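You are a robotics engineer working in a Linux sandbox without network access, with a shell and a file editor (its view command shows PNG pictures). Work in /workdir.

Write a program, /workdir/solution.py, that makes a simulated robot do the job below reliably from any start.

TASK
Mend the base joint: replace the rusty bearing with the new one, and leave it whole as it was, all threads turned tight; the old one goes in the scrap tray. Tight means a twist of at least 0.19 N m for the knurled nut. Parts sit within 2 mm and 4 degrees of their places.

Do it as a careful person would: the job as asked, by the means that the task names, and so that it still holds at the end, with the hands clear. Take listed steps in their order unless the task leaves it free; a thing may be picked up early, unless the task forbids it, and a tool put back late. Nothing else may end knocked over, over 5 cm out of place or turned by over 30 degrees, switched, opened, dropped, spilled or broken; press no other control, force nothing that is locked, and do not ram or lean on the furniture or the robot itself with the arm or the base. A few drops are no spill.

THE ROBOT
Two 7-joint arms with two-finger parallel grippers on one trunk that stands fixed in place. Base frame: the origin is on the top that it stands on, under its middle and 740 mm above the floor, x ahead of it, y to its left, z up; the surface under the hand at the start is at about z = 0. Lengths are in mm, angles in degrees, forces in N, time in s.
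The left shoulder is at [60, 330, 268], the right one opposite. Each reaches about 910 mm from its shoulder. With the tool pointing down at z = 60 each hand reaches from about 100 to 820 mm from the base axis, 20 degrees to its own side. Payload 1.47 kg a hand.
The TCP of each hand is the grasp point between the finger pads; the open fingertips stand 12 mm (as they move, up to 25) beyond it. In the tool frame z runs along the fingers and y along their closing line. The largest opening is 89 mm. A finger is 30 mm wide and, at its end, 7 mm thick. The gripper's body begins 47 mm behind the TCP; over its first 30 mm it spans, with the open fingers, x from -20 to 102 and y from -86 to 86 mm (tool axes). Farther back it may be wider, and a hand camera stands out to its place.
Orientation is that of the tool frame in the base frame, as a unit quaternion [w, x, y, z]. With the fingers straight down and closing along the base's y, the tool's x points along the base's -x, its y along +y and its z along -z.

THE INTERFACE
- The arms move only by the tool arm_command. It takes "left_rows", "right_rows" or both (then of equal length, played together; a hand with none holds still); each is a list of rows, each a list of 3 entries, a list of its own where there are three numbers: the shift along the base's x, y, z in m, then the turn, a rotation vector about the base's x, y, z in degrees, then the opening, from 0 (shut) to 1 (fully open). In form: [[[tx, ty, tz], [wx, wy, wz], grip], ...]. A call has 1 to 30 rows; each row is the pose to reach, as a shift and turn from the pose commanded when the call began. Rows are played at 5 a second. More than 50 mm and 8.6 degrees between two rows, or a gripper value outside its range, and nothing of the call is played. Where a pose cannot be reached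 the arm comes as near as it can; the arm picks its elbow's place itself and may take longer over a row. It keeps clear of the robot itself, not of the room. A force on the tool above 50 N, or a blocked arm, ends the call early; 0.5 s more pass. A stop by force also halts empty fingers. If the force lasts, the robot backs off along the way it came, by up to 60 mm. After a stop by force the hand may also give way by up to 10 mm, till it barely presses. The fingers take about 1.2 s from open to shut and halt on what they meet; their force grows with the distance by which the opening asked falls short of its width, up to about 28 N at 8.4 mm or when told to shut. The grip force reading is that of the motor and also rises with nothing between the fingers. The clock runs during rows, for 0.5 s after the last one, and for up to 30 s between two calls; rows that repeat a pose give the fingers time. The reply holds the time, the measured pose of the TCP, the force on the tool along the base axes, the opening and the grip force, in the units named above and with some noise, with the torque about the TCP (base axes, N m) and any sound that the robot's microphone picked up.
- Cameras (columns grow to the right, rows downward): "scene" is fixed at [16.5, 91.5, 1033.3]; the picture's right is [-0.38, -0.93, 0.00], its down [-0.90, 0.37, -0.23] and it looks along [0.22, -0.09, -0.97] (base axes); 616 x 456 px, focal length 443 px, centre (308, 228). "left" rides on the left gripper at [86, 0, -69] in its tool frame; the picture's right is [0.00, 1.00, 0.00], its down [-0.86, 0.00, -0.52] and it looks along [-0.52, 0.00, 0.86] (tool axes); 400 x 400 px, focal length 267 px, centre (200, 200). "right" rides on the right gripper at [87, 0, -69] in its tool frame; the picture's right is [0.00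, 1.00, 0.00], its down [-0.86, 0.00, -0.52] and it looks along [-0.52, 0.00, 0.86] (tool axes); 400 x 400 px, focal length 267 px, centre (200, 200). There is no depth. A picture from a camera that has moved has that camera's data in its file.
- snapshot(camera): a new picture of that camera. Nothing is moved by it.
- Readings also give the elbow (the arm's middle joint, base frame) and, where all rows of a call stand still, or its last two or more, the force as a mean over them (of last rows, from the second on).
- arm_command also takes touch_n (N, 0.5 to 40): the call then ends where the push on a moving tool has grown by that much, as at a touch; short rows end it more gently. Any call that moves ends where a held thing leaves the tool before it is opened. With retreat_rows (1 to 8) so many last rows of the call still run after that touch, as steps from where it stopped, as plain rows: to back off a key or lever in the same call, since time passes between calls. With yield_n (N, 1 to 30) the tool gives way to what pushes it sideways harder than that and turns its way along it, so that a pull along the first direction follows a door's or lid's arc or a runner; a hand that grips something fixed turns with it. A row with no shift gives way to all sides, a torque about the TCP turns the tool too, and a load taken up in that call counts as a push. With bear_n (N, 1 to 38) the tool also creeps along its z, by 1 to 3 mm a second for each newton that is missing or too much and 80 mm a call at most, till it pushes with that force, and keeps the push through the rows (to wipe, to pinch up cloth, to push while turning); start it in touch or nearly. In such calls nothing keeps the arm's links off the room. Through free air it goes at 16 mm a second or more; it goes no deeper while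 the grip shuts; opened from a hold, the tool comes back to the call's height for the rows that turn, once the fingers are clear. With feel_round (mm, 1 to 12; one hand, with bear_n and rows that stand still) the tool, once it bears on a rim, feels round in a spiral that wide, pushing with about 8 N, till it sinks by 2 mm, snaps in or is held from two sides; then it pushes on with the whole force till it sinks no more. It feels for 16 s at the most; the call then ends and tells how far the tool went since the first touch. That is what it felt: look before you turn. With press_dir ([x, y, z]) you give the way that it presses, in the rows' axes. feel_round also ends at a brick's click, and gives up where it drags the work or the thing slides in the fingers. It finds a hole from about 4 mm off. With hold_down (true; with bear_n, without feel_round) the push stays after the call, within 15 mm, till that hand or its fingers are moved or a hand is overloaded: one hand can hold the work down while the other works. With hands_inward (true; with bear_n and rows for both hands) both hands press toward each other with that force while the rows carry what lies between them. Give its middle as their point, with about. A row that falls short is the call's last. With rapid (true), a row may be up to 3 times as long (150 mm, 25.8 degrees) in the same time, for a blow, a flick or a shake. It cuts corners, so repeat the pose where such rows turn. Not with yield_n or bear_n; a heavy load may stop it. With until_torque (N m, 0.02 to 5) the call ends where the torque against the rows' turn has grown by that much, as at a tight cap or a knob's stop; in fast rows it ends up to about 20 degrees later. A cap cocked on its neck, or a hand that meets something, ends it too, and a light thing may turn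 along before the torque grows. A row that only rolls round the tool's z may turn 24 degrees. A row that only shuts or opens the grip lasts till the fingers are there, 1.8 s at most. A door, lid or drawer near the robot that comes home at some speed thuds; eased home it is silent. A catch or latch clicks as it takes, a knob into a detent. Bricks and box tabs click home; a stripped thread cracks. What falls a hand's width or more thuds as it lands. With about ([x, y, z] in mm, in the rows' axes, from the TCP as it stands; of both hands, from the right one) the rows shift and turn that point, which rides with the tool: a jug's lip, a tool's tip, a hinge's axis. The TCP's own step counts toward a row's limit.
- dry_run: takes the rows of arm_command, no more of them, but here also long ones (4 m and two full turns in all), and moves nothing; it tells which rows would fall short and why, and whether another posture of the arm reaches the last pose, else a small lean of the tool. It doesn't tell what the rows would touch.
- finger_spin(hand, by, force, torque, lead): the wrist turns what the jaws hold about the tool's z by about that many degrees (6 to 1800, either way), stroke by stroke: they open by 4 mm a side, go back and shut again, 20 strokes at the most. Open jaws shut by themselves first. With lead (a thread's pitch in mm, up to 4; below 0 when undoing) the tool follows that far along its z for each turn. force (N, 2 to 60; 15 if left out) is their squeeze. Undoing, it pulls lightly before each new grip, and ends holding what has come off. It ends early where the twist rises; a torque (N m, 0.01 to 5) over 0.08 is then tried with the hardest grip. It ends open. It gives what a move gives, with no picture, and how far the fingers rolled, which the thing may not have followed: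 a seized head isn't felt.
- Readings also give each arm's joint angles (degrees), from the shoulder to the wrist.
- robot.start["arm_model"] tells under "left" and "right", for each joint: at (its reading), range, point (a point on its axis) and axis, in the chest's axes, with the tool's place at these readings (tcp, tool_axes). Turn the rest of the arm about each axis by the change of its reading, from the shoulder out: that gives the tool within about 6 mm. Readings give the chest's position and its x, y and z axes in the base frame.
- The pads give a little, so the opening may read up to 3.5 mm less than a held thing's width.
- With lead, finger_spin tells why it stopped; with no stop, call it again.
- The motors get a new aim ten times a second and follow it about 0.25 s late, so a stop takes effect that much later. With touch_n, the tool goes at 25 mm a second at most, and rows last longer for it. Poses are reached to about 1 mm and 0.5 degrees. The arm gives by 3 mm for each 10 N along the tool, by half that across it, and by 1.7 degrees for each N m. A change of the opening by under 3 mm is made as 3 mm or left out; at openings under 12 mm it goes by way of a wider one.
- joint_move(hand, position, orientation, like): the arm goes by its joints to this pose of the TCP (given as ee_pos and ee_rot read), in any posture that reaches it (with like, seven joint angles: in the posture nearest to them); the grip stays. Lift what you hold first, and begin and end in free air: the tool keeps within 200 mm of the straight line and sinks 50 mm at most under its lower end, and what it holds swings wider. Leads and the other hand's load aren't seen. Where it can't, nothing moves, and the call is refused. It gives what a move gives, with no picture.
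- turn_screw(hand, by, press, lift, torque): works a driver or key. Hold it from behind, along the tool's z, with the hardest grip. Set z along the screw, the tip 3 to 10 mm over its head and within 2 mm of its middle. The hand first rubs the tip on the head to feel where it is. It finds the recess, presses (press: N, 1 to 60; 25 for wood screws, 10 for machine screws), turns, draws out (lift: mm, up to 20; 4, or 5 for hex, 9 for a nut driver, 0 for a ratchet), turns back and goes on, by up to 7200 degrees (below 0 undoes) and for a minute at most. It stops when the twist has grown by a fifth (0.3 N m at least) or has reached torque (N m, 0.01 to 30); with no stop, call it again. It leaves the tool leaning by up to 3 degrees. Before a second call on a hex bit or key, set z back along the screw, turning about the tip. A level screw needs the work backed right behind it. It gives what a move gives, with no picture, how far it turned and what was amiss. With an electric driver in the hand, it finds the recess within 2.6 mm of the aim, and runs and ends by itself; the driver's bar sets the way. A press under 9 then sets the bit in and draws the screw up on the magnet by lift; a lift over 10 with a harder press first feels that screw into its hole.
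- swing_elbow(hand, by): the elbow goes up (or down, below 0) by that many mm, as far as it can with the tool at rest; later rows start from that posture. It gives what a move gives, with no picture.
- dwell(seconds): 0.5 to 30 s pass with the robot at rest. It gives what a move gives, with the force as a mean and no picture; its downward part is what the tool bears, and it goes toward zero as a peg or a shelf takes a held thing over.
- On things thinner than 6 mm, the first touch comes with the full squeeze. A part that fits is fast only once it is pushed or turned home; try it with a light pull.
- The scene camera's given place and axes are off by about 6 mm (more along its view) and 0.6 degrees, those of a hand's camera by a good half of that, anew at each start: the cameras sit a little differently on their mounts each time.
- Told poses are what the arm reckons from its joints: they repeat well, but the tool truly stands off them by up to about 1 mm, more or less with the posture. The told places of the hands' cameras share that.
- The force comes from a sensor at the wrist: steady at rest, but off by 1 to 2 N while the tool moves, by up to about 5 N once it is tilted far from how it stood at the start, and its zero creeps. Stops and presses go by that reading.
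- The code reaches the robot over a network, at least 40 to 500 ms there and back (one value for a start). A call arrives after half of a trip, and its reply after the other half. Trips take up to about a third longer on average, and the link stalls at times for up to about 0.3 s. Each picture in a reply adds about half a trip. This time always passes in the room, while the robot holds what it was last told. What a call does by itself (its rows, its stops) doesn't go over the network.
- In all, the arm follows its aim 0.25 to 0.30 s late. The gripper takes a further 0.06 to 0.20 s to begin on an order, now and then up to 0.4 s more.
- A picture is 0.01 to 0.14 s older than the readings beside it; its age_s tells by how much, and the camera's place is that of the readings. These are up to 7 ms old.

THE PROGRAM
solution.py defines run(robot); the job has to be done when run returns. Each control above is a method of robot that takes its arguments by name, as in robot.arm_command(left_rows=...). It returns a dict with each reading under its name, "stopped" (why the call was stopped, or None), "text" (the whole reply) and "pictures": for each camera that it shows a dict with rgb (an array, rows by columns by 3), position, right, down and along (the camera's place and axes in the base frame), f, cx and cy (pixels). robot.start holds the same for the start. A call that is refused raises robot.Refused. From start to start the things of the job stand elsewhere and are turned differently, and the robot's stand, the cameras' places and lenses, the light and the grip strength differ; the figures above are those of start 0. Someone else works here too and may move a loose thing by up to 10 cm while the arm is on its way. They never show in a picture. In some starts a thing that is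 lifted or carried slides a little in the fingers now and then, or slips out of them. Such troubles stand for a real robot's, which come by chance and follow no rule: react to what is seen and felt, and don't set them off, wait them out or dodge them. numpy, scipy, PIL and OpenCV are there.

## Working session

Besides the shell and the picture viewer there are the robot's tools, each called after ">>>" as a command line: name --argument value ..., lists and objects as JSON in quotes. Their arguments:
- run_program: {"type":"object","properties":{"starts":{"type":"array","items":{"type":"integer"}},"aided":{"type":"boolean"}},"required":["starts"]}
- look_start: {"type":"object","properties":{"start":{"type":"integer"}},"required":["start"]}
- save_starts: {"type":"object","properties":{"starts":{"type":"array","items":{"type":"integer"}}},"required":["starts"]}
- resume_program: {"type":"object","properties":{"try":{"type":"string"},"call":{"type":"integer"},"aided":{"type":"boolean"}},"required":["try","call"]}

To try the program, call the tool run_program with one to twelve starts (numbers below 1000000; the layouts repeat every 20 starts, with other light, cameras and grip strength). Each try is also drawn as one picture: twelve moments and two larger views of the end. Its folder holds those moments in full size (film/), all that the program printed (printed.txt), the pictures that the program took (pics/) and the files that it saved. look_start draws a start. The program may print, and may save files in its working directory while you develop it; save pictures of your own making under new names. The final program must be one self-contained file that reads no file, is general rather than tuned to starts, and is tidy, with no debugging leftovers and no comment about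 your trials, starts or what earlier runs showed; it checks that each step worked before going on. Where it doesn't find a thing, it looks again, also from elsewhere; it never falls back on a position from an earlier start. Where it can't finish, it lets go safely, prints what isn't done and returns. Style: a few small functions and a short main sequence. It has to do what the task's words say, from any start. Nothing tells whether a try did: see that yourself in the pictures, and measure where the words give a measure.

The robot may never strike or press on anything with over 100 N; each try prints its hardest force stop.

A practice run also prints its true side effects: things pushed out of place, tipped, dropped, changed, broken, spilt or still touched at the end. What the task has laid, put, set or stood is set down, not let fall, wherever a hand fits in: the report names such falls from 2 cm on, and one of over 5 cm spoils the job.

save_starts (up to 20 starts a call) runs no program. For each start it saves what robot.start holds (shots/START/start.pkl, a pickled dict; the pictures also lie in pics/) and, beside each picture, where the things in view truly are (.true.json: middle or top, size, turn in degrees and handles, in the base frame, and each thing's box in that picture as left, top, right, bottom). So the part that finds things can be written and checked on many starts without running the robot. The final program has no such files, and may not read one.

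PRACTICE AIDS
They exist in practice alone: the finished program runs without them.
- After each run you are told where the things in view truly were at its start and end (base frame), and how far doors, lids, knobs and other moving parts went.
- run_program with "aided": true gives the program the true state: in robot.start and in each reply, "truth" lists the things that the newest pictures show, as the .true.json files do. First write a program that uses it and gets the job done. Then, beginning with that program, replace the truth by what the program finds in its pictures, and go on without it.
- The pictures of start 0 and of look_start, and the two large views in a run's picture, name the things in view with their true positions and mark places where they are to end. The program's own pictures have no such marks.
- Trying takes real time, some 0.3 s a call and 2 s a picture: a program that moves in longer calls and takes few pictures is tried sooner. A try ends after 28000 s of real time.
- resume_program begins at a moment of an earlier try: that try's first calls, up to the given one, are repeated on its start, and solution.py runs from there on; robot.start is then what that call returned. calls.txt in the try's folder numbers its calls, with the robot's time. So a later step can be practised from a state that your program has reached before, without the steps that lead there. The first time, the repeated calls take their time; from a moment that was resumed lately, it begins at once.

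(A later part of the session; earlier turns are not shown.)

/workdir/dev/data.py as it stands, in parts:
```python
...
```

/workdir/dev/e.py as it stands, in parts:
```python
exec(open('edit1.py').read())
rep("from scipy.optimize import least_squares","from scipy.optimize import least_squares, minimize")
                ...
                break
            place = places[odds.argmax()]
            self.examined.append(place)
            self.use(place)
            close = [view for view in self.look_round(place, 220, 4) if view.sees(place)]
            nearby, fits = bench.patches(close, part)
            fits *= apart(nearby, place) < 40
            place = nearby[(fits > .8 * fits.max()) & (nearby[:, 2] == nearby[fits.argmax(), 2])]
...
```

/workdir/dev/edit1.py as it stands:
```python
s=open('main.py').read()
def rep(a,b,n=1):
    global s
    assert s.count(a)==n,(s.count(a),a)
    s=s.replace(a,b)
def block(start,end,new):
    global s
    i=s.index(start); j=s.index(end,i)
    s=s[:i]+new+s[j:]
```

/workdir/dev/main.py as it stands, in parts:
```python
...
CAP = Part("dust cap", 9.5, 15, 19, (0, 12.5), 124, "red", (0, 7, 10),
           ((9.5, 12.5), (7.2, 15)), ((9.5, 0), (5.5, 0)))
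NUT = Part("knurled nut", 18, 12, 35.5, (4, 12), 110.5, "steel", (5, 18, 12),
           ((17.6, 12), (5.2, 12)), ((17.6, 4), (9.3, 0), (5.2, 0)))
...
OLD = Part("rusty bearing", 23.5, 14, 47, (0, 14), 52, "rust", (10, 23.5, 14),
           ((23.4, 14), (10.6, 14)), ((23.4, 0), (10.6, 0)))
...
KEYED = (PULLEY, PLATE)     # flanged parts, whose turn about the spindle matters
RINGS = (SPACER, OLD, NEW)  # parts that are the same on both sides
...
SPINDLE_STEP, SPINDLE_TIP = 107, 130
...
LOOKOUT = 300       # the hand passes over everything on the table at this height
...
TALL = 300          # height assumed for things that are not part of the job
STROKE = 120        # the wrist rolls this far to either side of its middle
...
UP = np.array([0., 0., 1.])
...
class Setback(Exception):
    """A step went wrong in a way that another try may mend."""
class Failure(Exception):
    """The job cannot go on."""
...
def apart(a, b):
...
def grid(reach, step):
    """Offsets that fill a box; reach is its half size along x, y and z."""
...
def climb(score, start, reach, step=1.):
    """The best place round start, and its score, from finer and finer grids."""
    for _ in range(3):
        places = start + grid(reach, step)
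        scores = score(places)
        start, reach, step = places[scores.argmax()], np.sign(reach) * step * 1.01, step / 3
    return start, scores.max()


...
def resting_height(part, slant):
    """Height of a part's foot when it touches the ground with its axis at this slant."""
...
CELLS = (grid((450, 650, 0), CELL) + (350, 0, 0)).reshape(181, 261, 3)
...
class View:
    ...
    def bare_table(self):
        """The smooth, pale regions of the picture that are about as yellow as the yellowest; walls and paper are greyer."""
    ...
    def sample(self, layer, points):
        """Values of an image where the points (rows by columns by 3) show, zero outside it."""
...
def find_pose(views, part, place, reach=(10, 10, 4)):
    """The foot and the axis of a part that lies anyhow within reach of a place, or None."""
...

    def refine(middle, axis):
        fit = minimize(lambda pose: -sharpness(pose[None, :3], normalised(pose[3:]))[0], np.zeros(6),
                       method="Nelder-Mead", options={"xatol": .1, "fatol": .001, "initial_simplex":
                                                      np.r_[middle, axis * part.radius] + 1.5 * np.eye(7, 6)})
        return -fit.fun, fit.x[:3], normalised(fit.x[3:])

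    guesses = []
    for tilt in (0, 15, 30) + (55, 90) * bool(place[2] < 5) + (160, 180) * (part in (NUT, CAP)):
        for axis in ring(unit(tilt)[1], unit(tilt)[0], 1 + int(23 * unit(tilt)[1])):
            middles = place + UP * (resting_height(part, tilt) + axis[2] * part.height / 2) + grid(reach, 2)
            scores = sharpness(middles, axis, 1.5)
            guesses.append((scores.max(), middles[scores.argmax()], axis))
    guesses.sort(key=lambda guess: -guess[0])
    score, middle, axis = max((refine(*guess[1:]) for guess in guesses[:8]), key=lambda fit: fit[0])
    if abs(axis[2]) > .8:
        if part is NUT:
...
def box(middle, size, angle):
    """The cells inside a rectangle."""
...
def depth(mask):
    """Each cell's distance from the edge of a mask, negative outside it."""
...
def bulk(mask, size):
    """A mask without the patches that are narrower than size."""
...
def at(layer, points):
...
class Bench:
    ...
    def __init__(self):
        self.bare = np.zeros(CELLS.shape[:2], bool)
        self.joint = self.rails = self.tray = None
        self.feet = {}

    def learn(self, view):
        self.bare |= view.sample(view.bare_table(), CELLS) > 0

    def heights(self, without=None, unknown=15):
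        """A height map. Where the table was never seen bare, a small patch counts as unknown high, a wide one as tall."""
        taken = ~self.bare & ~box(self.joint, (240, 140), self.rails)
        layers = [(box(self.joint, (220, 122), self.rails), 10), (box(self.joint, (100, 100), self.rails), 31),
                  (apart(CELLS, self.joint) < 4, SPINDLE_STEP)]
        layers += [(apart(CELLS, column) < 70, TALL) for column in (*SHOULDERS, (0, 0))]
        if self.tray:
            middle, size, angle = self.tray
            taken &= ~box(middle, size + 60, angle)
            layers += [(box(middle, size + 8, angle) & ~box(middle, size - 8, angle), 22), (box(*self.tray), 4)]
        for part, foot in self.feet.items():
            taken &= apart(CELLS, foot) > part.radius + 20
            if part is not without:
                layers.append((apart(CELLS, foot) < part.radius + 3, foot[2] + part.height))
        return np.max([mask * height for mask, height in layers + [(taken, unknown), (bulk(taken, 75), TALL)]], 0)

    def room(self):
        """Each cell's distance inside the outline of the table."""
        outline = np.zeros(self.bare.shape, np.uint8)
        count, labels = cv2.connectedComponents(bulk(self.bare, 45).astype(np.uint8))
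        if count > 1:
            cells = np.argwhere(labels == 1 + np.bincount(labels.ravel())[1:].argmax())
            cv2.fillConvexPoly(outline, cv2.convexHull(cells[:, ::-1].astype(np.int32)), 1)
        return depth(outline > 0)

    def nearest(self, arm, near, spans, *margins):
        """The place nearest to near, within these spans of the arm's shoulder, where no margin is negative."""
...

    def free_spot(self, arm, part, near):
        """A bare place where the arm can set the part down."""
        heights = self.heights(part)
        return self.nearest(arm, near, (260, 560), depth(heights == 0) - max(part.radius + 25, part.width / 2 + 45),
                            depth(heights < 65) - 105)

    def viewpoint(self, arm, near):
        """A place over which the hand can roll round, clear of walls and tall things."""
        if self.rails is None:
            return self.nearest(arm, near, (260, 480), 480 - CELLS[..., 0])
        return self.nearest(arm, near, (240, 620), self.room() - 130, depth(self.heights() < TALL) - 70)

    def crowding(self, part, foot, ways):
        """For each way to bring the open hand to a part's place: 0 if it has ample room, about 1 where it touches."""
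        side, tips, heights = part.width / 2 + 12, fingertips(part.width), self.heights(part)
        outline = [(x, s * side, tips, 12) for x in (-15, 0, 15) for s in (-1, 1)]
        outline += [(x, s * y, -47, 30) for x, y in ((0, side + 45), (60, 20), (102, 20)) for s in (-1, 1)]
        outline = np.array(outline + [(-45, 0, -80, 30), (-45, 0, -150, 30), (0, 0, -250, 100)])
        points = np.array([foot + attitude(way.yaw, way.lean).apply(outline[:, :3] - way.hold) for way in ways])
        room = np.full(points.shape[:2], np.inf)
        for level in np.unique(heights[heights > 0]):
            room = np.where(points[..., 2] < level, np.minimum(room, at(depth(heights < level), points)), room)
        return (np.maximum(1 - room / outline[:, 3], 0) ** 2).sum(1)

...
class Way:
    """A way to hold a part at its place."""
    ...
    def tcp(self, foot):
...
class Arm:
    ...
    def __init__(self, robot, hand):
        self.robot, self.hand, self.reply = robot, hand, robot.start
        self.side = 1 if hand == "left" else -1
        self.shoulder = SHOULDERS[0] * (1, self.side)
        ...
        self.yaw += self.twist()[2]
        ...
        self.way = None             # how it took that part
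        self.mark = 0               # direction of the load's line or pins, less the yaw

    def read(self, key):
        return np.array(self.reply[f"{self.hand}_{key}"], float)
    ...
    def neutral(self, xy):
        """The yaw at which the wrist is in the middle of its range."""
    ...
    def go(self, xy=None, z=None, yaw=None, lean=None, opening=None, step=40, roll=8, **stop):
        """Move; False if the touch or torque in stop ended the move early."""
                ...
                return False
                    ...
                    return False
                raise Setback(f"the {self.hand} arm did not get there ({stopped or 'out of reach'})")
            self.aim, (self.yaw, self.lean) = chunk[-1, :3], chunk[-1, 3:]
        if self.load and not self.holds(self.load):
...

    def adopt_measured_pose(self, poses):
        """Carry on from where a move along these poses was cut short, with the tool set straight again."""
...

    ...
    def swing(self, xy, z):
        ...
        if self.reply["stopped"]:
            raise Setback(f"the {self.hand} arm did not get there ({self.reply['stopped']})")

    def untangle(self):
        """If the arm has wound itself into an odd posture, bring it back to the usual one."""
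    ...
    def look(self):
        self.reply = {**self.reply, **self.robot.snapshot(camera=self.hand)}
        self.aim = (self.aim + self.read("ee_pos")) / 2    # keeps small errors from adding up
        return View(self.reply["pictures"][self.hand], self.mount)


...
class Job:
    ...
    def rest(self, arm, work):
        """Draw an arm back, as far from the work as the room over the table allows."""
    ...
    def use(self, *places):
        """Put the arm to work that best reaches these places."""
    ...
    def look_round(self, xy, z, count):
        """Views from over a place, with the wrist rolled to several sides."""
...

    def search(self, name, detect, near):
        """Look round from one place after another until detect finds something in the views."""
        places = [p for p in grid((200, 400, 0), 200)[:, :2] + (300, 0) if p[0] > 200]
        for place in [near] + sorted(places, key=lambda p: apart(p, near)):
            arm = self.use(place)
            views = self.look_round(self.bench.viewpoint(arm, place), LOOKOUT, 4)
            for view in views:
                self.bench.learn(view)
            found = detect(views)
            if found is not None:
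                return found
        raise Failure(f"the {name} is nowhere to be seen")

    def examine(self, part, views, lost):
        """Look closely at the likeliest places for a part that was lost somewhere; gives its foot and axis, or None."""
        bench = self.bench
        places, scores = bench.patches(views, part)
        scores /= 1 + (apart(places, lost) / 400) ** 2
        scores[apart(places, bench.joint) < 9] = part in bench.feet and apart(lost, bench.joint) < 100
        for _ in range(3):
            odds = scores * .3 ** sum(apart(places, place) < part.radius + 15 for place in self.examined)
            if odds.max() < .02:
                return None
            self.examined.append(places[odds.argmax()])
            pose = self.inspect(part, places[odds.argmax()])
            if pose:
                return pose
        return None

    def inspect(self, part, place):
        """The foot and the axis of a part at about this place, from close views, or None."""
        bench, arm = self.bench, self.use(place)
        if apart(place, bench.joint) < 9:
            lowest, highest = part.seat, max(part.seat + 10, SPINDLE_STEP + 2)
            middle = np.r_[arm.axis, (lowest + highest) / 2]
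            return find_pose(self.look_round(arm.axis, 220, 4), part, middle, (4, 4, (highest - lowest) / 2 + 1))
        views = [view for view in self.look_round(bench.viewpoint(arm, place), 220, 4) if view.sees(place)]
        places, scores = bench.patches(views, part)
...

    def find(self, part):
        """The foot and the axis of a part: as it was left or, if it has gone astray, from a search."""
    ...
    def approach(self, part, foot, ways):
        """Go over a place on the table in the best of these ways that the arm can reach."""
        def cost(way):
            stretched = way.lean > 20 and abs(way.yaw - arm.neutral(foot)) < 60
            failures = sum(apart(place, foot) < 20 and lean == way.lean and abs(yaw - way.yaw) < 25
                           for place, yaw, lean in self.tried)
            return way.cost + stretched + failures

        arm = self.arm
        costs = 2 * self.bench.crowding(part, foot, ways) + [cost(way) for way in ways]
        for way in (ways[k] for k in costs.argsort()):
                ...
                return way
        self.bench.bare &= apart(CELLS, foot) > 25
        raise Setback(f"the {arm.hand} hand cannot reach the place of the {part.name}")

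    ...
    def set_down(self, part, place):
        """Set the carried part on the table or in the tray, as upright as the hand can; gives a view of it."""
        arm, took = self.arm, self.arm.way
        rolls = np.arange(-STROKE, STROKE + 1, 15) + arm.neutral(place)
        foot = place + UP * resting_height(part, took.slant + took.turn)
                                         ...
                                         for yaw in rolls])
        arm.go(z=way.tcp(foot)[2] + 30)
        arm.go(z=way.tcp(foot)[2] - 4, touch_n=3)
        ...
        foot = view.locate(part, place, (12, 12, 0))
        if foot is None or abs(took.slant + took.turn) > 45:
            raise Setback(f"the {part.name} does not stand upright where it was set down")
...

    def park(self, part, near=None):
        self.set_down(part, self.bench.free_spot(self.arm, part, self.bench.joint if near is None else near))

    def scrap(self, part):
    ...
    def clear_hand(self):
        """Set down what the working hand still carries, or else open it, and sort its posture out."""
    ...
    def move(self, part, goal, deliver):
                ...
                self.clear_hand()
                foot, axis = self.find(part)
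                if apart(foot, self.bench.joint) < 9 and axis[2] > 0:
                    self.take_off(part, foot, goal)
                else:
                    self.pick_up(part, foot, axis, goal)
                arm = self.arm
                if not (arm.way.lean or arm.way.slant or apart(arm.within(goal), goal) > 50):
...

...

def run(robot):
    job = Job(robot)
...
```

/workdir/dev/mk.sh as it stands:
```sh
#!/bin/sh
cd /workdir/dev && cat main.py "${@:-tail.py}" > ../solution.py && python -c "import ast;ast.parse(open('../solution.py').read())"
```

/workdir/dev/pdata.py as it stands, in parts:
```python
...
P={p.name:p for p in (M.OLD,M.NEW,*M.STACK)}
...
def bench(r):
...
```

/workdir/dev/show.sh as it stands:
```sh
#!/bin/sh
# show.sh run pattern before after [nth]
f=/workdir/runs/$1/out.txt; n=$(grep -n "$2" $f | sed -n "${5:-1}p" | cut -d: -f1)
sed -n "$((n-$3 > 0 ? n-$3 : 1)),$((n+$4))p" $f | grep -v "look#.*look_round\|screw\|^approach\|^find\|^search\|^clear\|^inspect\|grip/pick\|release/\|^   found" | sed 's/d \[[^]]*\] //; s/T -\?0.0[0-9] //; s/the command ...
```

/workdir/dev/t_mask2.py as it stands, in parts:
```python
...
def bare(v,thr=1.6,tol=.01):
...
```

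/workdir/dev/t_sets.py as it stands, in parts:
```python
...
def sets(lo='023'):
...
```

View /tmp/a.png

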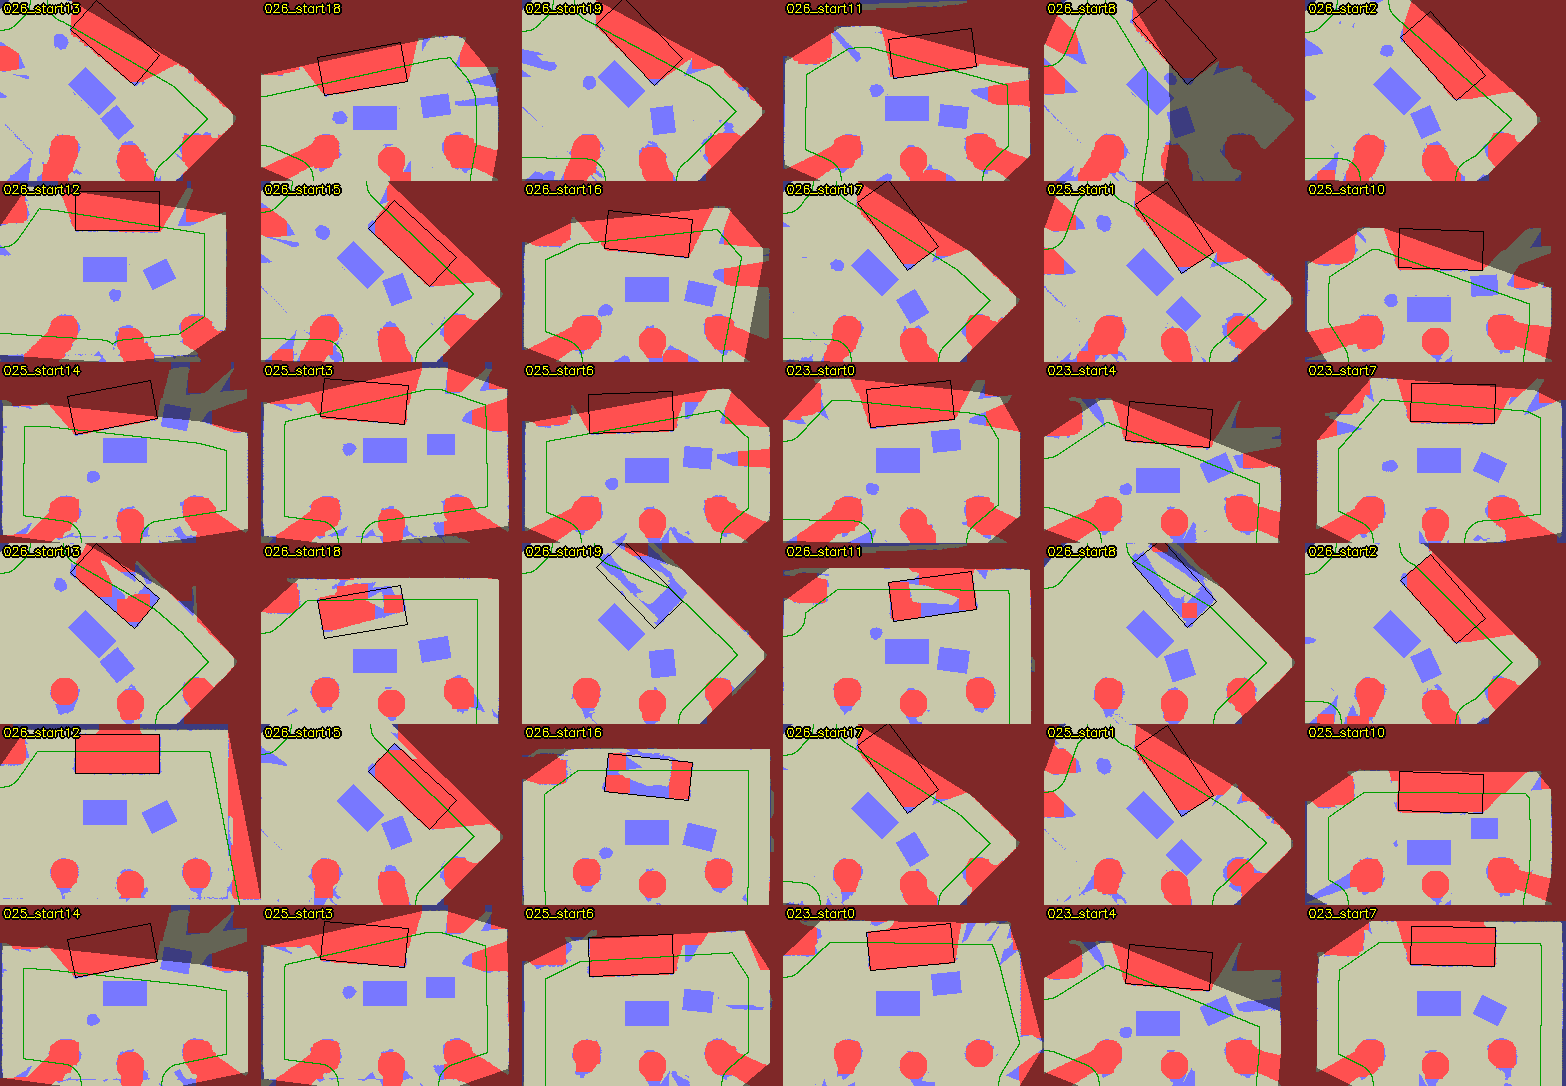

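```bash
cd /workdir/dev; python - <<'E'
exec(open('edit1.py').read())
rep('''        self.bare = np.zeros(CELLS.shape[:2], bool)
''','''        self.votes = np.zeros(CELLS.shape[:2])  # above zero where enough views showed the table bare
''')
rep('''        self.bare |= view.sample(view.bare_table(), CELLS) > 0
''','''        self.votes += view.sample(view.bare_table() - np.float32(.15), CELLS)
''')
rep('''taken = ~self.bare & ~box''','''taken = (self.votes <= 0) & ~box''')
block('''        outline = np.zeros(self.bare.shape''','''        return depth(outline > 0)''','''        outline, cells = np.zeros(self.votes.shape, np.uint8), np.argwhere(bulk(self.votes > 0, 55))
        if len(cells):
            cv2.fillConvexPoly(outline, cv2.convexHull(cells[:, ::-1].astype(np.int32)), 1)
''')
rep('''        self.bench.bare &= apart(CELLS, foot) > 25
''','''        self.bench.votes[apart(CELLS, foot) < 25] = -5
''')
open('main.py','w').write(s)
E
R="026_start13 026_start18 026_start19 026_start11 026_start8 026_start2 026_start12 026_start15 026_start16 026_start17 025_start1 025_start10 025_start14 025_start3 025_start6 023_start0 023_start4 023_start7"
N=9999 python t_bench.py $R && cp /tmp/a.png /tmp/b.png; N=12 python t_bench.py $R; python -c "
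import cv2,numpy as np
cv2.imwrite('/tmp/a.png',np.vstack([cv2.imread('/tmp/a.png'),cv2.imread('/tmp/b.png')]))"
```

```text
(no output)
```

View /tmp/a.png

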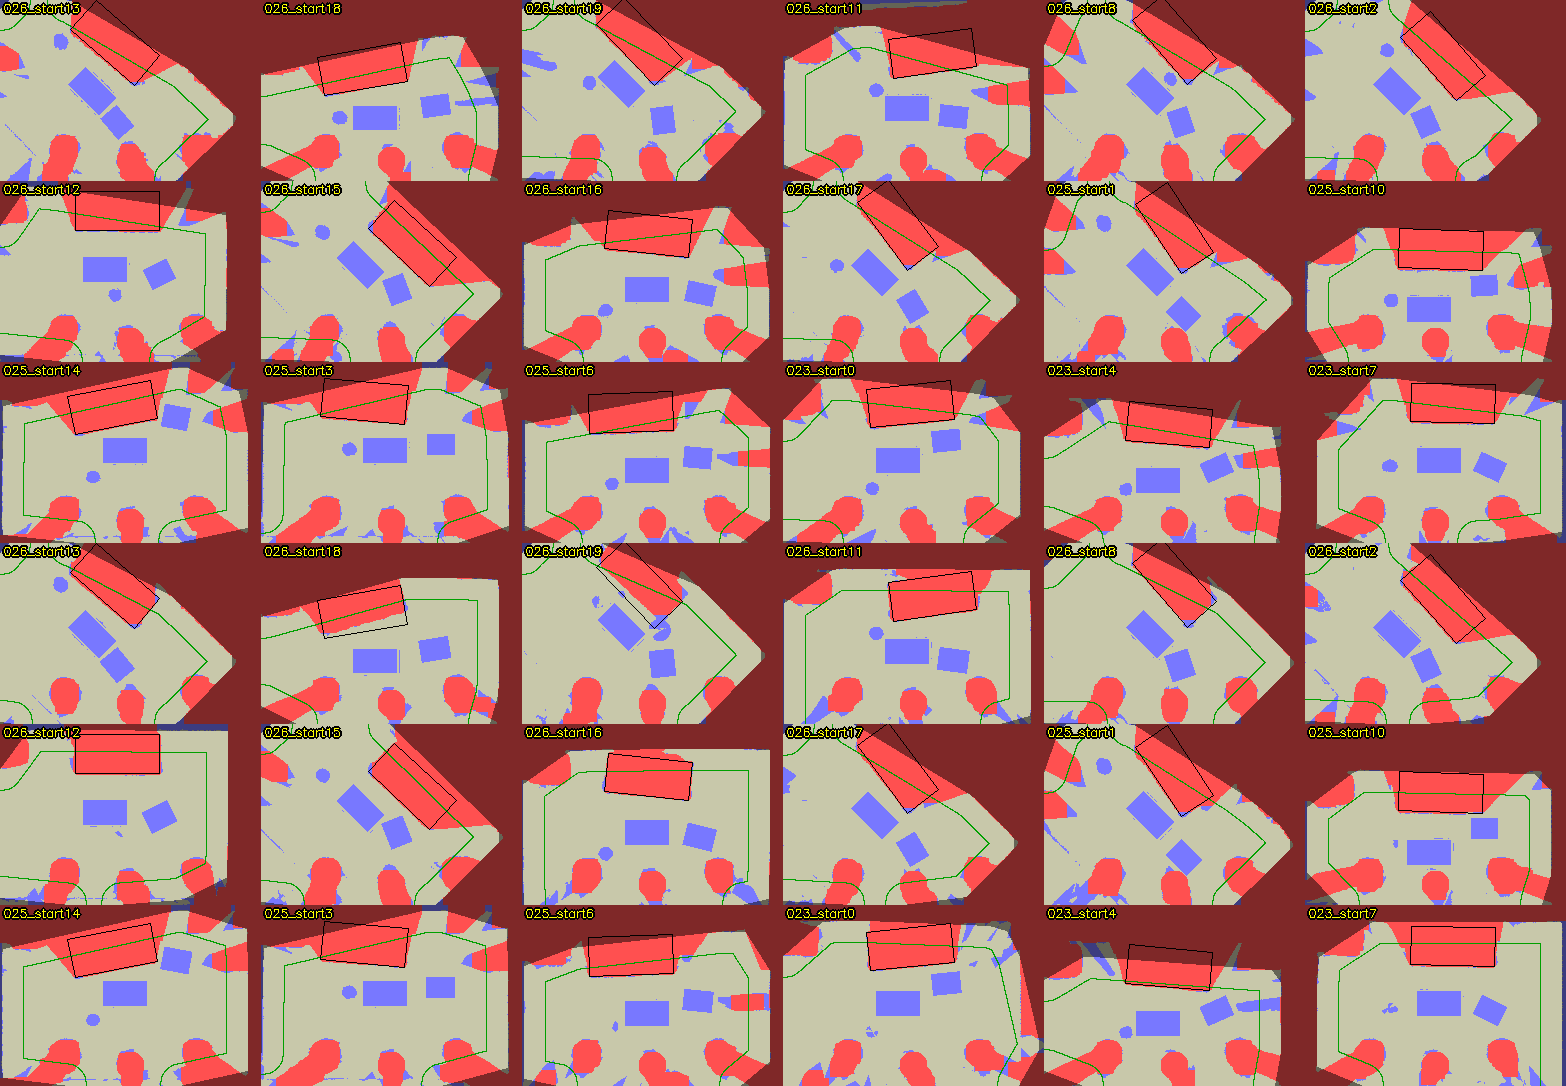

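```bash
cd /workdir; grep -n "INJECT\|Trying\|^move\|The j" runs/026_start11/out.txt | cut -c1-190; tail -14 runs/026_start11/out.txt | cut -c1-260; W=200 dev/show.sh 026_start11 "INJECT dust" 1 150 | grep -v "swung\|pick_up 6\|lift/\|look#.*pick_up" | head -50
```

```text
36:move ['dust cap', array([259.6,  31.1]), 'park'] t=74.8
46:INJECT dust cap set_down/park [ 335. -130.  185.] [25.6 13.9  0. ]
47:Trying again: injected drop of dust cap.
79:Trying again: the dust cap does not stand upright where it was set down.
111:Trying again: the dust cap does not stand upright where it was set down.
140:Trying again: the dust cap does not stand upright where it was set down.
171:Trying again: the dust cap does not stand upright where it was set down.
195:Trying again: the fingers missed the dust cap.
240:move ['knurled nut', array([259.6,  31.1]), 'park'] t=487.4
312:move ['turntable plate', array([259.6,  31.1]), 'park'] t=618.8
321:INJECT turntable plate over/approach/set_down [259.6  31.1 185. ] [ -6.8 -15.7   0. ]
322:Trying again: injected drop of turntable plate.
583:The joint is not mended: row 1 steps farther than a row can; nothing moved.
   look#236 look_round/inspect/examine:turntable plate at [564.6  85.3 220.1] [182.0, -94.0, 14.0] yaw 47.0 tilt 163
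   look#237 look_round/inspect/examine:turntable plate at [565.2  86.2 220.1] [182.0, -94.0, 14.0] yaw 47.0 tilt 163
   pose turntable plate near [545.   68.8   0. ] 4 views -> None true [182.0, -94.0, 14.0] yaw 47.0 tilt 163 10s
inspect ['turntable plate', array([495.,  65.,   0.])] t=1357.3
   look#238 look_round/inspect/examine:turntable plate at [494.7  64.7 220.3] [182.0, -94.0, 14.0] yaw 47.0 tilt 163
   look#239 look_round/inspect/examine:turntable plate at [494.6  64.6 219.7] [182.0, -94.0, 14.0] yaw 47.0 tilt 163
   look#240 look_round/inspect/examine:turntable plate at [494.8  64.8 219.7] [182.0, -94.0, 14.0] yaw 47.0 tilt 163
   look#241 look_round/inspect/examine:turntable plate at [494.4  64.4 220.1] [182.0, -94.0, 14.0] yaw 47.0 tilt 163
   pose turntable plate near [508.5  91.2   0. ] 4 views -> None true [182.0, -94.0, 14.0] yaw 47.0 tilt 163 9s
inspect ['turntable plate', array([680.,  55.,   0.])] t=1377.2
   look#242 look_round/inspect/examine:turntable plate at [630.4  66.7 252.2] [182.0, -94.0, 14.0] yaw 47.0 tilt 163
The joint is not mended: row 1 steps farther than a row can; nothing moved.
clear_hand [] t=1390.2
   swung left untangle/rest/withdraw [138.7 546.1] time: 1395.0 left_ee_pos: [138.0, 545.9, 600.4] left_ee_rot: [  -1.    33.2   36.9   74.7  -19.1   74.8 -109.2] -> [-70.5 -20.1   0.2  68.4   0.1 131.5  -0.2] [138.  545.9 600.4] None
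   way 15 0 0 0 [ 0.   0.  26.5]
INJECT dust cap set_down/park [ 335. -130.  185.] [25.6 13.9  0. ]
Trying again: injected drop of dust cap.
   pose dust cap near [ 377.5 -152.5    0. ] 4 views -> (([ 377.3, -150.6,   15.7]), [-0.0, -0.0, -1.0]) true [377.0, -152.0, 8.0] yaw 172.0 tilt 180 9s
   way 90 -20 -180 82 [-6.5  0.  18.5]
   go 154 r pick_up 5 -> True pos [ 370.1 -139.1   30.7] yaw 88 lean -20 F [ 0.2  0.1 -0.1] open 36.7  
set_down ['dust cap', ([ 335, -130,    0])] t=157.2
   go 163 r over/approach/set_down  -> True pos [ 336.3 -143.2  184.9] yaw 62 lean 62 F [-1.2 -0.5  0. ] T -0.18 open 18.9 ODD [   6.2  -16.5   -7.9  156.6   64.5   71.9 -137.7] 
   way 60 62 0 0 [-6.5  0.  18.5]
   go 164 r set_down/park  -> True pos [ 336.5 -142.6   55.5] yaw 62 lean 62 F [-1.5 -0.8 -0.1] T -0.22 open 18.9 ODD [   7.6   11.4   -7.2  153.3   77.3   66.  -163.3] 
   go 166 r set_down/park 3 -> False pos [ 335.9 -142.9   26.8] yaw 62 lean 62 F [-0.9 -0.5  0.6] T -0.17 open 18.9 ODD [   7.3   18.1   -6.5  151.3   80.1   65.5 -168.4] 
   look#33 set_down/park:dust cap at [ 335.  -129.8  130. ] [335.0, -124.0, 10.0] yaw -175.0 tilt 90
Trying again: the dust cap does not stand upright where it was set down.
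   pose dust cap near [ 336.7 -123.3    0. ] 4 views -> (([ 336.8, -130.1,   10.2]), [-0.09, 1.0, -0.04]) true [335.0, -124.0, 10.0] yaw -175.0 tilt 90 8s
   dry no [ 335.9 -120.1   30.5] -122 20
   dry no [ 335.2 -111.5   30.3] -124 45
   way 59 20 -92 25 [-12.5   0.   17. ]
   go 208 r pick_up 5 -> True pos [ 337.7 -124.5   30.2] yaw 58 lean 20 F [-0.4 -0.5  0. ] open 37.5 ODD [  15.8    0.7   18.1  157.1   55.5   21.1 -113.3] 
set_down ['dust cap', ([ 335, -130,    0])] t=211.0
   go 215 r over/approach/set_down  -> True pos [ 335.5 -132.8  185.5] yaw 60 lean 45 F [-0.8 -0.6  0.2] T -0.11 open 18.9 ODD [  12.9  -25.4   -1.9  156.9   54.3   58.5 -119. ] 
   way 60 45 0 0 [-12.5   0.   17. ]
   go 216 r set_down/park  -> True pos [ 335.1 -133.    59.3] yaw 60 lean 45 F [-1.  -0.6  0.3] T -0.12 open 18.9 ODD [  17.    -1.1   -2.4  157.4   74.7   46.1 -146.6] 
   go 218 r set_down/park 3 -> False pos [ 336.1 -133.    29.3] yaw 60 lean 45 F [-0.6 -1.1  1.2] T -0.10 open 18.9 ODD [  17.     6.3   -2.   155.5   80.4   45.  -154.1] 
   look#43 set_down/park:dust cap at [ 335.2 -130.3  129.9] [331.0, -120.0, 10.0] yaw -173.0 tilt 90
Trying again: the dust cap does not stand upright where it was set down.
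   pose dust cap near [ 331.7 -118.3    0. ] 4 views -> (([ 332.5, -126.7,   10.3]), [-0.12, 0.99, -0.03]) true [331.0, -120.0, 10.0] yaw -173.0 tilt 90 10s
   way -24 20 92 -40 [ 2.5  0.  22.5]
   go 268 l pick_up  -> True pos [ 331.4 -116.6   85.8] yaw -24 lean 20 F [0.  0.  0.2] open 36.7 ODD [-51.3 -50.9 100.5 125.6  83.4  55.8 -80.6] 
   go 270 l pick_up 5 -> True pos [ 331.  -116.1   30.2] yaw -24 lean 20 F [-0.1 -0.2  0. ] open 36.7 ODD [-56.3 -54.8 109.  125.   91.6  52.7 -85.6] 
set_down ['dust cap', ([ 335, -130,    0])] t=273.1
   way -30 -20 0 0 [ 2.5 -0.  22.5]
   go 280 l set_down/park 3 -> False pos [ 335.6 -135.8   29.7] yaw -30 lean -20 F [-0.1  0.2  0.9] open 18.9  
   look#53 set_down/park:dust cap at [ 335.7 -130.3  130.2] [332.0, -119.0, 10.0] yaw -172.0 tilt 90
Trying again: the dust cap does not stand upright where it was set down.
   pose dust cap near [ 333.3 -118.3    0. ] 4 views -> (([ 333.9, -126. ,   10.5]), [-0.14, 0.99, -0.04]) true [332.0, -119.0, 10.0] yaw -172.0 tilt 90 10s
   way -23 20 92 -40 [ 2.5  0.  22.5]
   go 340 l pick_up  -> True pos [ 332.5 -115.4   85.5] yaw -23 lean 20 F [ 0.  -0.1  0.2] open 37.3 ODD [-50.7 -52.3  99.8 125.9  84.3  56.3 -79.4] 
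   go 343 l pick_up 5 -> True pos [ 331.6 -114.9   31. ] yaw -23 lean 20 F [ 0.3  0.4 -0.2] open 37.3 ODD [-55.4 -55.9 108.1 125.3  92.3  53.2 -84.2] 
set_down ['dust cap', ([ 335, -130,    0])] t=346.1
   way -30 -20 0 0 [ 2.5 -0.  22.5]
   go 353 l set_down/park 3 -> False pos [ 335.3 -136.    30.7] yaw -30 lean -20 F [-0.8 -0.1  0.5] open 18.9  
   look#63 set_down/park:dust cap at [ 334.9 -130.   130.3] [337.0, -120.0, 10.0] yaw 176.0 tilt 90
Trying again: the dust cap does not stand upright where it was set down.
   pose dust cap near [ 337.5 -120.     0. ] 4 views -> (([ 337.5, -126.7,   10.5]), [0.05, 1.0, -0.05]) true [337.0, -120.0, 10.0] yaw 176.0 tilt 90 10s
   dry no [ 338.4 -108.3   30.3] -131 45
   way 51 -20 -93 65 [-10.   0.  25.]
   go 408 r pick_up 5 -> True pos [ 338.7 -108.9   30. ] yaw 49 lean -20 F [0.1 0.  0.4] open 36.7  
Trying again: the fingers missed the dust cap.
```

```bash
cd /workdir/dev; cat pdata.py t_sets.py; W=200 ./show.sh 026_start11 "fingers missed the dust" 6 45 | grep -v "swung\|pick_up 6\|lift/"; grep -n "grip/pick" ../runs/026_start11/out.txt | sed -n 5,7p | cut -c1-200
```

```text
import pickle,glob,numpy as np,cv2
import main as M
from data import sheet,load
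P={p.name:p for p in (M.OLD,M.NEW,*M.STACK)}
def samples(pat='*'):
    for f in sorted(glob.glob(f'/workdir/runs/{pat}/poses.pkl')):
        for k,r in enumerate(pickle.load(open(f,'rb'))):
            r['id']=f.split('/')[-2].replace('_start','/')[1:]+f'#{k}'; yield r
def views(r,sl=slice(None)): return [M.View(v['pic'],v['mount']) for v in r['views'][sl]]
def bench(r):
    b=M.Bench(); d=pickle.loads(r['bench']); b.bare,b.joint,b.rails,b.tray=d['bare'],d['joint'],d['rails'],d['tray']; b.feet={P[n]:f for n,f in d['feet'].items()}; return b
def crop(v,c,size,img=None,n=110):
    p=v.pixels(np.array(c,float)); d=np.linalg.norm(v.origin-c); r=int(size*.85*267/d)+5
    return cv2.resize(cv2.getRectSubPix(v.picture['rgb'] if img is None else img,(2*r,2*r),tuple(map(float,p))),(n,n),interpolation=cv2.INTER_CUBIC)
from pdata import *
from main import *
from data import logs
import time,sys,io,contextlib
from multiprocessing import Pool
np.set_printoptions(precision=2,suppress=True)
def sets(lo='023'):
    for r in samples():
        c=np.array(r['truth']['centre'],float)
        yield dict(id=r['id'],part=r['part'],truth=r['truth'],views=r['views'][4:],z=0 if c[2]<30 else c[2]-7)
    for n in logs():
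        if n<lo: continue
        L=load(n); i=0
        while i<len(L):
            if L[i]['tag'].startswith(('look_round/inspect','look_round/examine')) and i+3<len(L):
                name=L[i]['tag'].split(':')[1]; t=[t for l in L[i:i+4] for t in l['truth'] or [] if t['name']==name]
                if t and apart(t[0]['centre'],L[i]['pos'])<130: yield dict(id=f"{n[1:3]}/{n[9:]}#{i}",part=name,truth=t[0],views=L[i:i+4],z=0 if t[0]['centre'][2]<30 else t[0]['centre'][2]-7)
                i+=4
            else: i+=1
def one(r):
    part=P[r['part']]; t=r['truth']; c=np.array(t['centre'],float)
    V=[v for v in views(r) if v.sees(c)]
    b=io.StringIO()
    with contextlib.redirect_stdout(b): p=find_pose(V,part,np.r_[c[:2]+(2,-2),r['z']])
    s=f"{r['id']:9s} {part.name[:6]} {t['tilt']:3d} z{c[2]:.0f} "
    if p is None: return s+"NONE "+b.getvalue().strip()
    tilt=np.degrees(np.arccos(p[1][2]))
    return s+f"-> {tilt:.0f} {'BAD' if abs(tilt-t['tilt'])>7 else ''} err {np.round(p[0]+p[1]*part.height/2-c,1)} "+b.getvalue().strip()
if __name__=='__main__':
    S=[r for r in sets() if eval(sys.argv[1],globals(),dict(r=r,tilt=r['truth']['tilt'],part=r['part']))]
    with Pool(2) as p:
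        for l in p.imap(one,S): print(l,flush=True)
   dry no [ 338.4 -108.3   30.3] -131 45
   way 51 -20 -93 65 [-10.   0.  25.]
   look#72 pick_up:dust cap at [ 338.2 -108.8   85.2] [337.0, -120.0, 10.0] yaw 176.0 tilt 90
   go 408 r pick_up 5 -> True pos [ 338.7 -108.9   30. ] yaw 49 lean -20 F [0.1 0.  0.4] open 36.7  
Trying again: the fingers missed the dust cap.
   pose dust cap near [ 330.  -177.5    0. ] 4 views -> (([ 328.4, -185.6,   11.5]), [0.22, 0.97, -0.09]) true [329.0, -179.0, 10.0] yaw 167.0 tilt 90 8s
   way 49 -20 -95 65 [-10.    0.   24.5]
   look#81 pick_up:dust cap at [ 331.7 -168.1   85.6] [329.0, -179.0, 10.0] yaw 167.0 tilt 90
   go 449 r pick_up 5 -> True pos [ 332.7 -167.2   31.6] yaw 47 lean -20 F [ 0.3 -0.2  0.4] open 37.5  
set_down ['dust cap', ([ 335, -130,    0])] t=451.9
   go 457 r over/approach/set_down  -> True pos [ 335.9 -140.4  185. ] yaw 62 lean 45 F [-0.8 -0.2  0.7] T -0.10 open 18.9 ODD [   9.8  -25.4   -0.7  156.9   54.2   60.2 -120.4] 
   way 60 45 0 0 [-10.   -0.   24.5]
   go 458 r set_down/park  -> True pos [ 336.7 -140.6   59.3] yaw 62 lean 45 F [-0.1 -0.2  1.1] open 18.9 ODD [  13.7   -0.9   -1.   157.4   73.5   47.1 -147.3] 
   go 460 r set_down/park 3 -> False pos [ 335.2 -139.9   31.1] yaw 62 lean 45 F [-0.8 -0.5  1.1] open 18.9 ODD [  13.9    5.7   -0.5  155.9   78.8   45.7 -154.1] 
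   look#82 set_down/park:dust cap at [ 335.1 -130.2  130.4] [334.0, -130.0, 8.0] yaw -112.0 tilt 0
   way 15 0 0 0 [ 0.   0.  26.5]
   look#83 pick_up:dust cap at [ 334.7 -129.6   80.9] [334.0, -130.0, 8.0] yaw -112.0 tilt 0
   go 476 r pick_up 5 -> True pos [ 334.6 -130.    26.2] yaw 15 lean 0 F [-0.1  0.1  0.4] open 36.7  
set_down ['dust cap', ([ 335, -130,    0])] t=478.4
   way 15 0 0 0 [ 0.   0.  26.5]
   go 484 r set_down/park 3 -> False pos [ 335.5 -130.1   26.1] yaw 15 lean 0 F [0.  0.1 0.7] open 18.9  
   look#84 set_down/park:dust cap at [ 334.8 -129.8  129.9] [335.0, -131.0, 8.0] yaw -112.0 tilt 0
move ['knurled nut', ([259.6,  31.1]), 'park'] t=487.4
194:   go 409 r grip/pick_up  -> True pos [ 338.6 -108.9   30. ] d [-0.  -0.7] yaw 49 lean -20 F [0.2 0.  0.4] T -0.01 open 0.0  
215:   go 450 r grip/pick_up  -> True pos [ 332.7 -167.2   31.5] d [-0.1 -0.2] yaw 47 lean -20 F [ 0.3 -0.1  0.3] T -0.02 open 18.9  
233:   go 477 r grip/pick_up  -> True pos [ 334.6 -129.9   26.2] d [-0.3 -0.5] yaw 15 lean 0 F [-0.2  0.1  0.4] T 0.00 open 18.9  
```

```bash
cd /workdir/dev; python - <<'E'
exec(open('edit1.py').read())
# flipped poses for every part that has two different sides
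rep('''(160, 180) * (part in (NUT, CAP)):''','''(162, 180) * (part not in RINGS):''')
# roomier spot for righting
block('''    def free_spot(self''','''    def viewpoint(self''','''    def free_spot(self, arm, part, near, roomy):
        """A bare place where the arm can set the part down; a roomy one lets the hand lean to any side."""
        heights = self.heights(part)
        return self.nearest(arm, near, (380 if roomy else 260, 560), depth(heights < 65) - (165 if roomy else 105),
                            depth(heights == 0) - max(part.radius + 25, part.width / 2 + 45))

''')
rep('''        self.set_down(part, self.bench.free_spot(self.arm, part, self.bench.joint if near is None else near))
''','''        way = self.arm.way
        roomy = abs(way.slant + way.turn) > 45 or abs(way.lean + way.turn) > 20
        self.set_down(part, self.bench.free_spot(self.arm, part, self.bench.joint if near is None else near, roomy))
''')
block('''        rolls = np.arange(-STROKE, STROKE + 1, 15) + arm.neutral(place)''','''        arm.go(z=way.tcp(foot)[2] + 30)''','''        slant, neutral = took.slant + took.turn, arm.neutral(place)
        foot = place + UP * resting_height(part, slant)
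        ways = [Way(yaw, took.lean + took.turn, took.hold, cost=abs(yaw - arm.yaw) / 1000)
                for yaw in neutral + np.arange(-STROKE, STROKE + 1, 15)]
        for way in ways:
            way.cost += slant > 45 and abs(way.yaw - neutral) < 70  # crosswise, it can be taken from either end
        way = self.approach(part, foot, ways)
''')
rep('''abs(took.slant + took.turn) > 45:''','''abs(slant) > 45:''')
rep('''            stretched = way.lean > 20 and abs(way.yaw - arm.neutral(foot)) < 60
''','''            cramped = way.lean > 20 and abs(way.yaw - arm.neutral(foot)) < 60 and apart(foot, arm.shoulder) < 460
''')
rep('''way.cost + stretched + failures''','''way.cost + cramped + failures''')
rep('''costs = 2 * self.bench.crowding''','''costs = 3 * self.bench.crowding''')
# rows
rep('''        self.aim = (self.aim + self.read("ee_pos")) / 2    # keeps small errors from adding up
''','''        self.aim = self.aim + np.clip((self.read("ee_pos") - self.aim) / 2, -.6, .6)  # keeps errors from adding up
''')
rep('''                raise Setback(f"the {self.hand} arm did not get there ({stopped or 'out of reach'})")
''','''                self.fall_short(stopped or "out of reach")
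''')
rep('''            raise Setback(f"the {self.hand} arm did not get there ({self.reply['stopped']})")
''','''            self.fall_short(self.reply["stopped"])
''')
rep('''    def adopt_measured_pose(''','''    def fall_short(self, why):
        """Report a move that did not arrive. An arm that keeps running into things must not go on."""
        self.knocks += "passed its limit" in why
        raise (Failure if self.knocks > 2 else Setback)(f"the {self.hand} arm did not get there ({why})")

    def adopt_measured_pose(''')
rep('''        self.mark = 0               # direction of the load's line or pins, less the yaw
''','''        self.mark = 0               # direction of the load's line or pins, less the yaw
        self.knocks = 0
''')
# search
block('''    def search(self''','''    def examine(self''','''    def search(self, name, detect, near):
        """Look round from one place after another until detect finds something in the views."""
        places = sorted(grid((100, 400, 0), 200)[:, :2] + (x, 0) for x in (300, 500))
        for place in [near, *places[:7]]:
            try:
                arm = self.use(place)
                arm.untangle()
                views = self.look_round(self.bench.viewpoint(arm, place), LOOKOUT, 4)
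                for view in views:
                    self.bench.learn(view)
                found = detect(views)
            except Setback as setback:
                print(f"Trying again: {setback}.")
                continue
            if found is not None:
                return found
        raise Failure(f"the {name} is nowhere to be seen")

''')
rep('''sorted(grid((100, 400, 0), 200)[:, :2] + (x, 0) for x in (300, 500))''','''sorted(np.mgrid[300:501:200, -400:401:200].reshape(2, -1).T, key=partial(apart, near))''')
rep('''            odds = scores * .3 ** sum(''','''            odds = scores * .55 ** sum(''')
rep('''            self.examined.append(places[odds.argmax()])
            pose = self.inspect(part, places[odds.argmax()])
            if pose:
                return pose
''','''            place = places[odds.argmax()]
            pose = self.inspect(part, place)
            self.examined += [place] * (1 if pose else 2)
            if pose:
                return pose
''')
rep('''        bench, arm = self.bench, self.use(place)
''','''        bench, arm = self.bench, self.use(place)
        arm.untangle()
''')
rep('''                foot, axis = self.find(part)
                if apart''','''                foot, axis = self.find(part)
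                if part is OLD and axis[2] == 1 and at(box(*self.bench.tray), foot):
                    return
                if part in KEYED and axis[2] < -.5:
                    raise Failure(f"the {part.name} lies upside down, where the fingers cannot take it")
                if apart''')
block('''        for _ in range(3):
            try:
                self.clear_hand()
                self.rest''','''def run(robot):''','''        for _ in range(2 if self.arm else 0):
            try:
                self.clear_hand()
                self.rest(self.arm, self.arm.aim)
                return
            except (Setback, Failure, self.robot.Refused) as trouble:
                print(f"The hand is not clear yet: {trouble}.")


''')
open('main.py','w').write(s)
E
grep -n "forearm\|blocked" ../runs/026_start19/out.txt | head -3 | cut -c1-330; timeout 550 python t_sets.py "part in ('toothed pulley','turntable plate') and (tilt>100 and r['id'][-1] in '05' or tilt<100 and r['id'][-1] in '024')" | tail -40
```

```text
377:   go 843 r over/look_round/search  -> the right arm did not get there (stopped in row 2 (right hand): the arm was blocked (forearm on something outside); the commanded pose is now the measured one) pos [ 301.5 -400.8  299. ] d [-0.6  0.7] yaw 120 lean 0 F [0.7 0.  0.5] T 0.02 open 88.9 ODD [ 75.3 -84.7 -38.5 136.4 -44.7 118
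378:Trying again: the right arm did not get there (stopped in row 2 (right hand): the arm was blocked (forearm on something outside); the commanded pose is now the measured one).
380:   go 845 r swing/untangle/untangle  -> the right arm did not get there (stopped in row 2 (right hand): the arm was blocked (forearm on something outside); the commanded pose is now the measured one) pos [ 300.8 -400.1  298.2] d [0. 0.] yaw 120 lean 0 F [ 0.6 -0.1  0.3] T 0.02 open 88.9 ODD [ 75.3 -84.6 -38.5 136.5 -44.5 118
23/14#54  turnta  20 z112 NONE 
23/7#42   toothe   0 z12 -> 0  err [-0.8  0.6 -2.9] 
26/11#110 turnta 163 z14 -> 163  err [1.1 1.4 0.3] 
26/12#100 toothe 167 z16 -> 167  err [-0.2  0.6  2.2] 
26/12#120 toothe 167 z16 -> 166  err [-0.1  0.5  3.1] 
26/16#65  toothe 180 z12 -> 180  err [1.1 0.4 2.2] 
26/19#70  toothe 168 z20 -> 168  err [0.4 1.4 2.4] 
26/8#135  toothe 157 z16 -> 157  err [-1.2  1.   1.7] 
26/8#155  toothe 157 z16 -> 157  err [-0.3  1.   1.7] 
```

```bash
cd /workdir/dev; python - <<'E'
exec(open('edit1.py').read())
block('''    def viewpoint(self''','''    def crowding(self''','''    def viewpoint(self, arm, near, span):
        """A place at least span from the shoulder over which the hand can roll round, clear of walls and tall things."""
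        if self.rails is None:
            return self.nearest(arm, near, (span, 480), 480 - CELLS[..., 0])
        return self.nearest(arm, near, (span, 600), self.room() - 140, depth(self.heights() < TALL) - 80)

''')
rep('viewpoint(arm, place), LOOKOUT','viewpoint(arm, place, 330), LOOKOUT')
rep('viewpoint(arm, place), 220','viewpoint(arm, place, 250), 220')
rep('''self.knocks += "passed its limit" in why''','''self.knocks += "passed its limit" in why or "something outside" in why''')
open('main.py','w').write(s)
E
cat > t_hang.py <<'E'
from t_sets import *
for r in sets():
    t=r['truth']; c=np.array(t['centre'],float); part=P[r['part']]
    if c[2]>45:
        V=views(r); lo,hi=part.seat,max(part.seat+10,SPINDLE_STEP+2); ax=r['views'][0].get('axis',c[:2])
        p=find_pose(V,part,np.r_[ax,(lo+hi)/2],(4,4,(hi-lo)/2+1))
        print(r['id'],part.name,t['tilt'],c,ax,None if p is None else (round(np.degrees(np.arccos(p[1][2]))),p[0]+p[1]*part.height/2-c),flush=True)
E
timeout 560 python t_hang.py
```

```text
23/1#51 knurled nut 0 [347. 120. 117.] [346.17 120.67] (0, array([-0.75,  0.65, -0.49]))
23/1#81 knurled nut 0 [347. 120. 117.] [346.17 120.67] (0, array([-0.47, -0.06,  0.67]))
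23/14#54 turntable plate 20 [360.  27. 112.] [360.52  29.43] None
23/14#109 turntable plate 20 [360.  27. 112.] [360.52  29.43] (20, array([0.12, 0.25, 0.05]))
23/14#125 turntable plate 0 [360.  30. 103.] [360.52  29.43] (0, array([ 0.46, -0.34,  0.1 ]))
23/14#141 turntable plate 0 [360.  30. 103.] [360.52  29.43] (0, array([ 0.5 ,  0.16, -0.37]))
23/14#153 turntable plate 0 [360.  30. 103.] [360.52  29.43] (0, array([0.99, 0.01, 0.05]))
23/5#33 rusty bearing 0 [360.  30.  59.] [360.09  32.22] (0, array([-0.07,  2.54, -0.24]))
25/1#33 rusty bearing 0 [346. 120.  59.] [346.11 120.82] (0, array([0.16, 0.36, 0.87]))
25/8#126 knurled nut 180 [346. 120. 116.] [345.82 121.16] (180, array([-0.67,  0.44, -0.61]))
25/8#135 knurled nut 180 [346. 120. 116.] [345.82 121.16] (180, array([-1.14,  1.  , -0.53]))
25/8#144 knurled nut 180 [346. 121. 116.] [345.82 121.16] (180, array([-0.63,  0.3 , -0.23]))
25/8#153 knurled nut 180 [347. 120. 116.] [345.82 121.16] (180, array([-1.25,  0.88,  0.1 ]))
25/8#162 knurled nut 180 [346. 120. 116.] [345.82 121.16] (180, array([-1.14,  1.73, -0.58]))
25/8#171 knurled nut 180 [346. 120. 116.] [345.82 121.16] (180, array([-0.69,  0.86, -0.59]))
25/8#180 knurled nut 180 [346. 121. 116.] [345.82 121.16] (180, array([-0.9 ,  0.81, -0.33]))
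26/12#29 knurled nut 0 [360. 130. 126.] [360.77 130.72] (0, array([0.09, 0.29, 0.84]))
26/12#37 knurled nut 0 [329. 162. 107.] [360.77 130.72] None
26/12#41 knurled nut 0 [329. 162. 107.] [360.77 130.72] None
26/12#45 knurled nut 0 [329. 162. 107.] [360.77 130.72] None
26/12#59 brass spacer 0 [360. 130.  71.] [360.77 130.72] (0, array([ 0.32,  1.14, -0.16]))
26/12#72 new bearing 0 [360. 130.  59.] [360.77 130.72] (0, array([0.6 , 0.95, 0.63]))
26/13#117 knurled nut 0 [347. 191. 126.] [346.11 191.12] (0, array([-0.46, -0.8 , -0.09]))
26/13#121 knurled nut 0 [347. 191. 126.] [346.11 191.12] (0, array([-0.04, -0.24, -0.16]))
26/13#125 knurled nut 0 [347. 191. 126.] [346.11 191.12] (0, array([-0.9 ,  0.38, -0.46]))
26/13#133 knurled nut 0 [347. 191. 126.] [346.11 191.12] (0, array([-1.11, -0.02, -0.25]))
26/15#29 knurled nut 0 [382. 155. 126.] [382.74 155.46] (0, array([ 0.75,  0.41, -0.27]))
26/17#66 turntable plate 0 [347. 191. 103.] [345.67 192.98] (0, array([-0.97,  1.51, -0.31]))
26/17#78 knurled nut 0 [347. 191. 126.] [345.67 192.98] (0, array([-1.3 ,  1.66,  0.25]))
26/17#86 knurled nut 0 [347. 191. 126.] [345.67 192.98] (0, array([-1.26,  1.34,  0.06]))
26/18#39 new bearing 0 [210.  80.  59.] [211.79  80.  ] (0, array([ 1.47, -0.5 , -0.03]))
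26/18#62 brass spacer 0 [210.  80.  71.] [211.79  80.  ] (0, array([ 1.73, -0.68, -0.63]))
26/19#29 knurled nut 0 [382. 155. 126.] [382.01 156.16] (0, array([-0.17,  1.35, -0.38]))
26/19#50 brass spacer 0 [382. 155.  71.] [382.01 156.16] (0, array([-0.09,  1.2 , -1.24]))
26/2#29 knurled nut 0 [347. 191. 126.] [345.89 190.7 ] (0, array([-1.  , -0.31, -0.43]))
26/2#37 knurled nut 0 [347. 191. 126.] [345.89 190.7 ] (0, array([-1.5 , -0.3 , -0.44]))
26/2#46 turntable plate 0 [347. 192. 103.] [345.89 190.7 ] (0, array([-1.1 , -0.61, -0.56]))
26/2#79 turntable plate 0 [346. 191. 103.] [345.89 190.7 ] (0, array([-0.36,  0.28, -0.46]))
26/2#91 knurled nut 0 [347. 191. 126.] [345.89 190.7 ] (0, array([-1.29, -0.54, -0.33]))
26/8#29 knurled nut 0 [347. 120. 126.] [345.41 121.09] (0, array([-1.13,  1.51, -1.12]))
```

```bash
cd /workdir; dev/mk.sh
```

```text
(no output)
```

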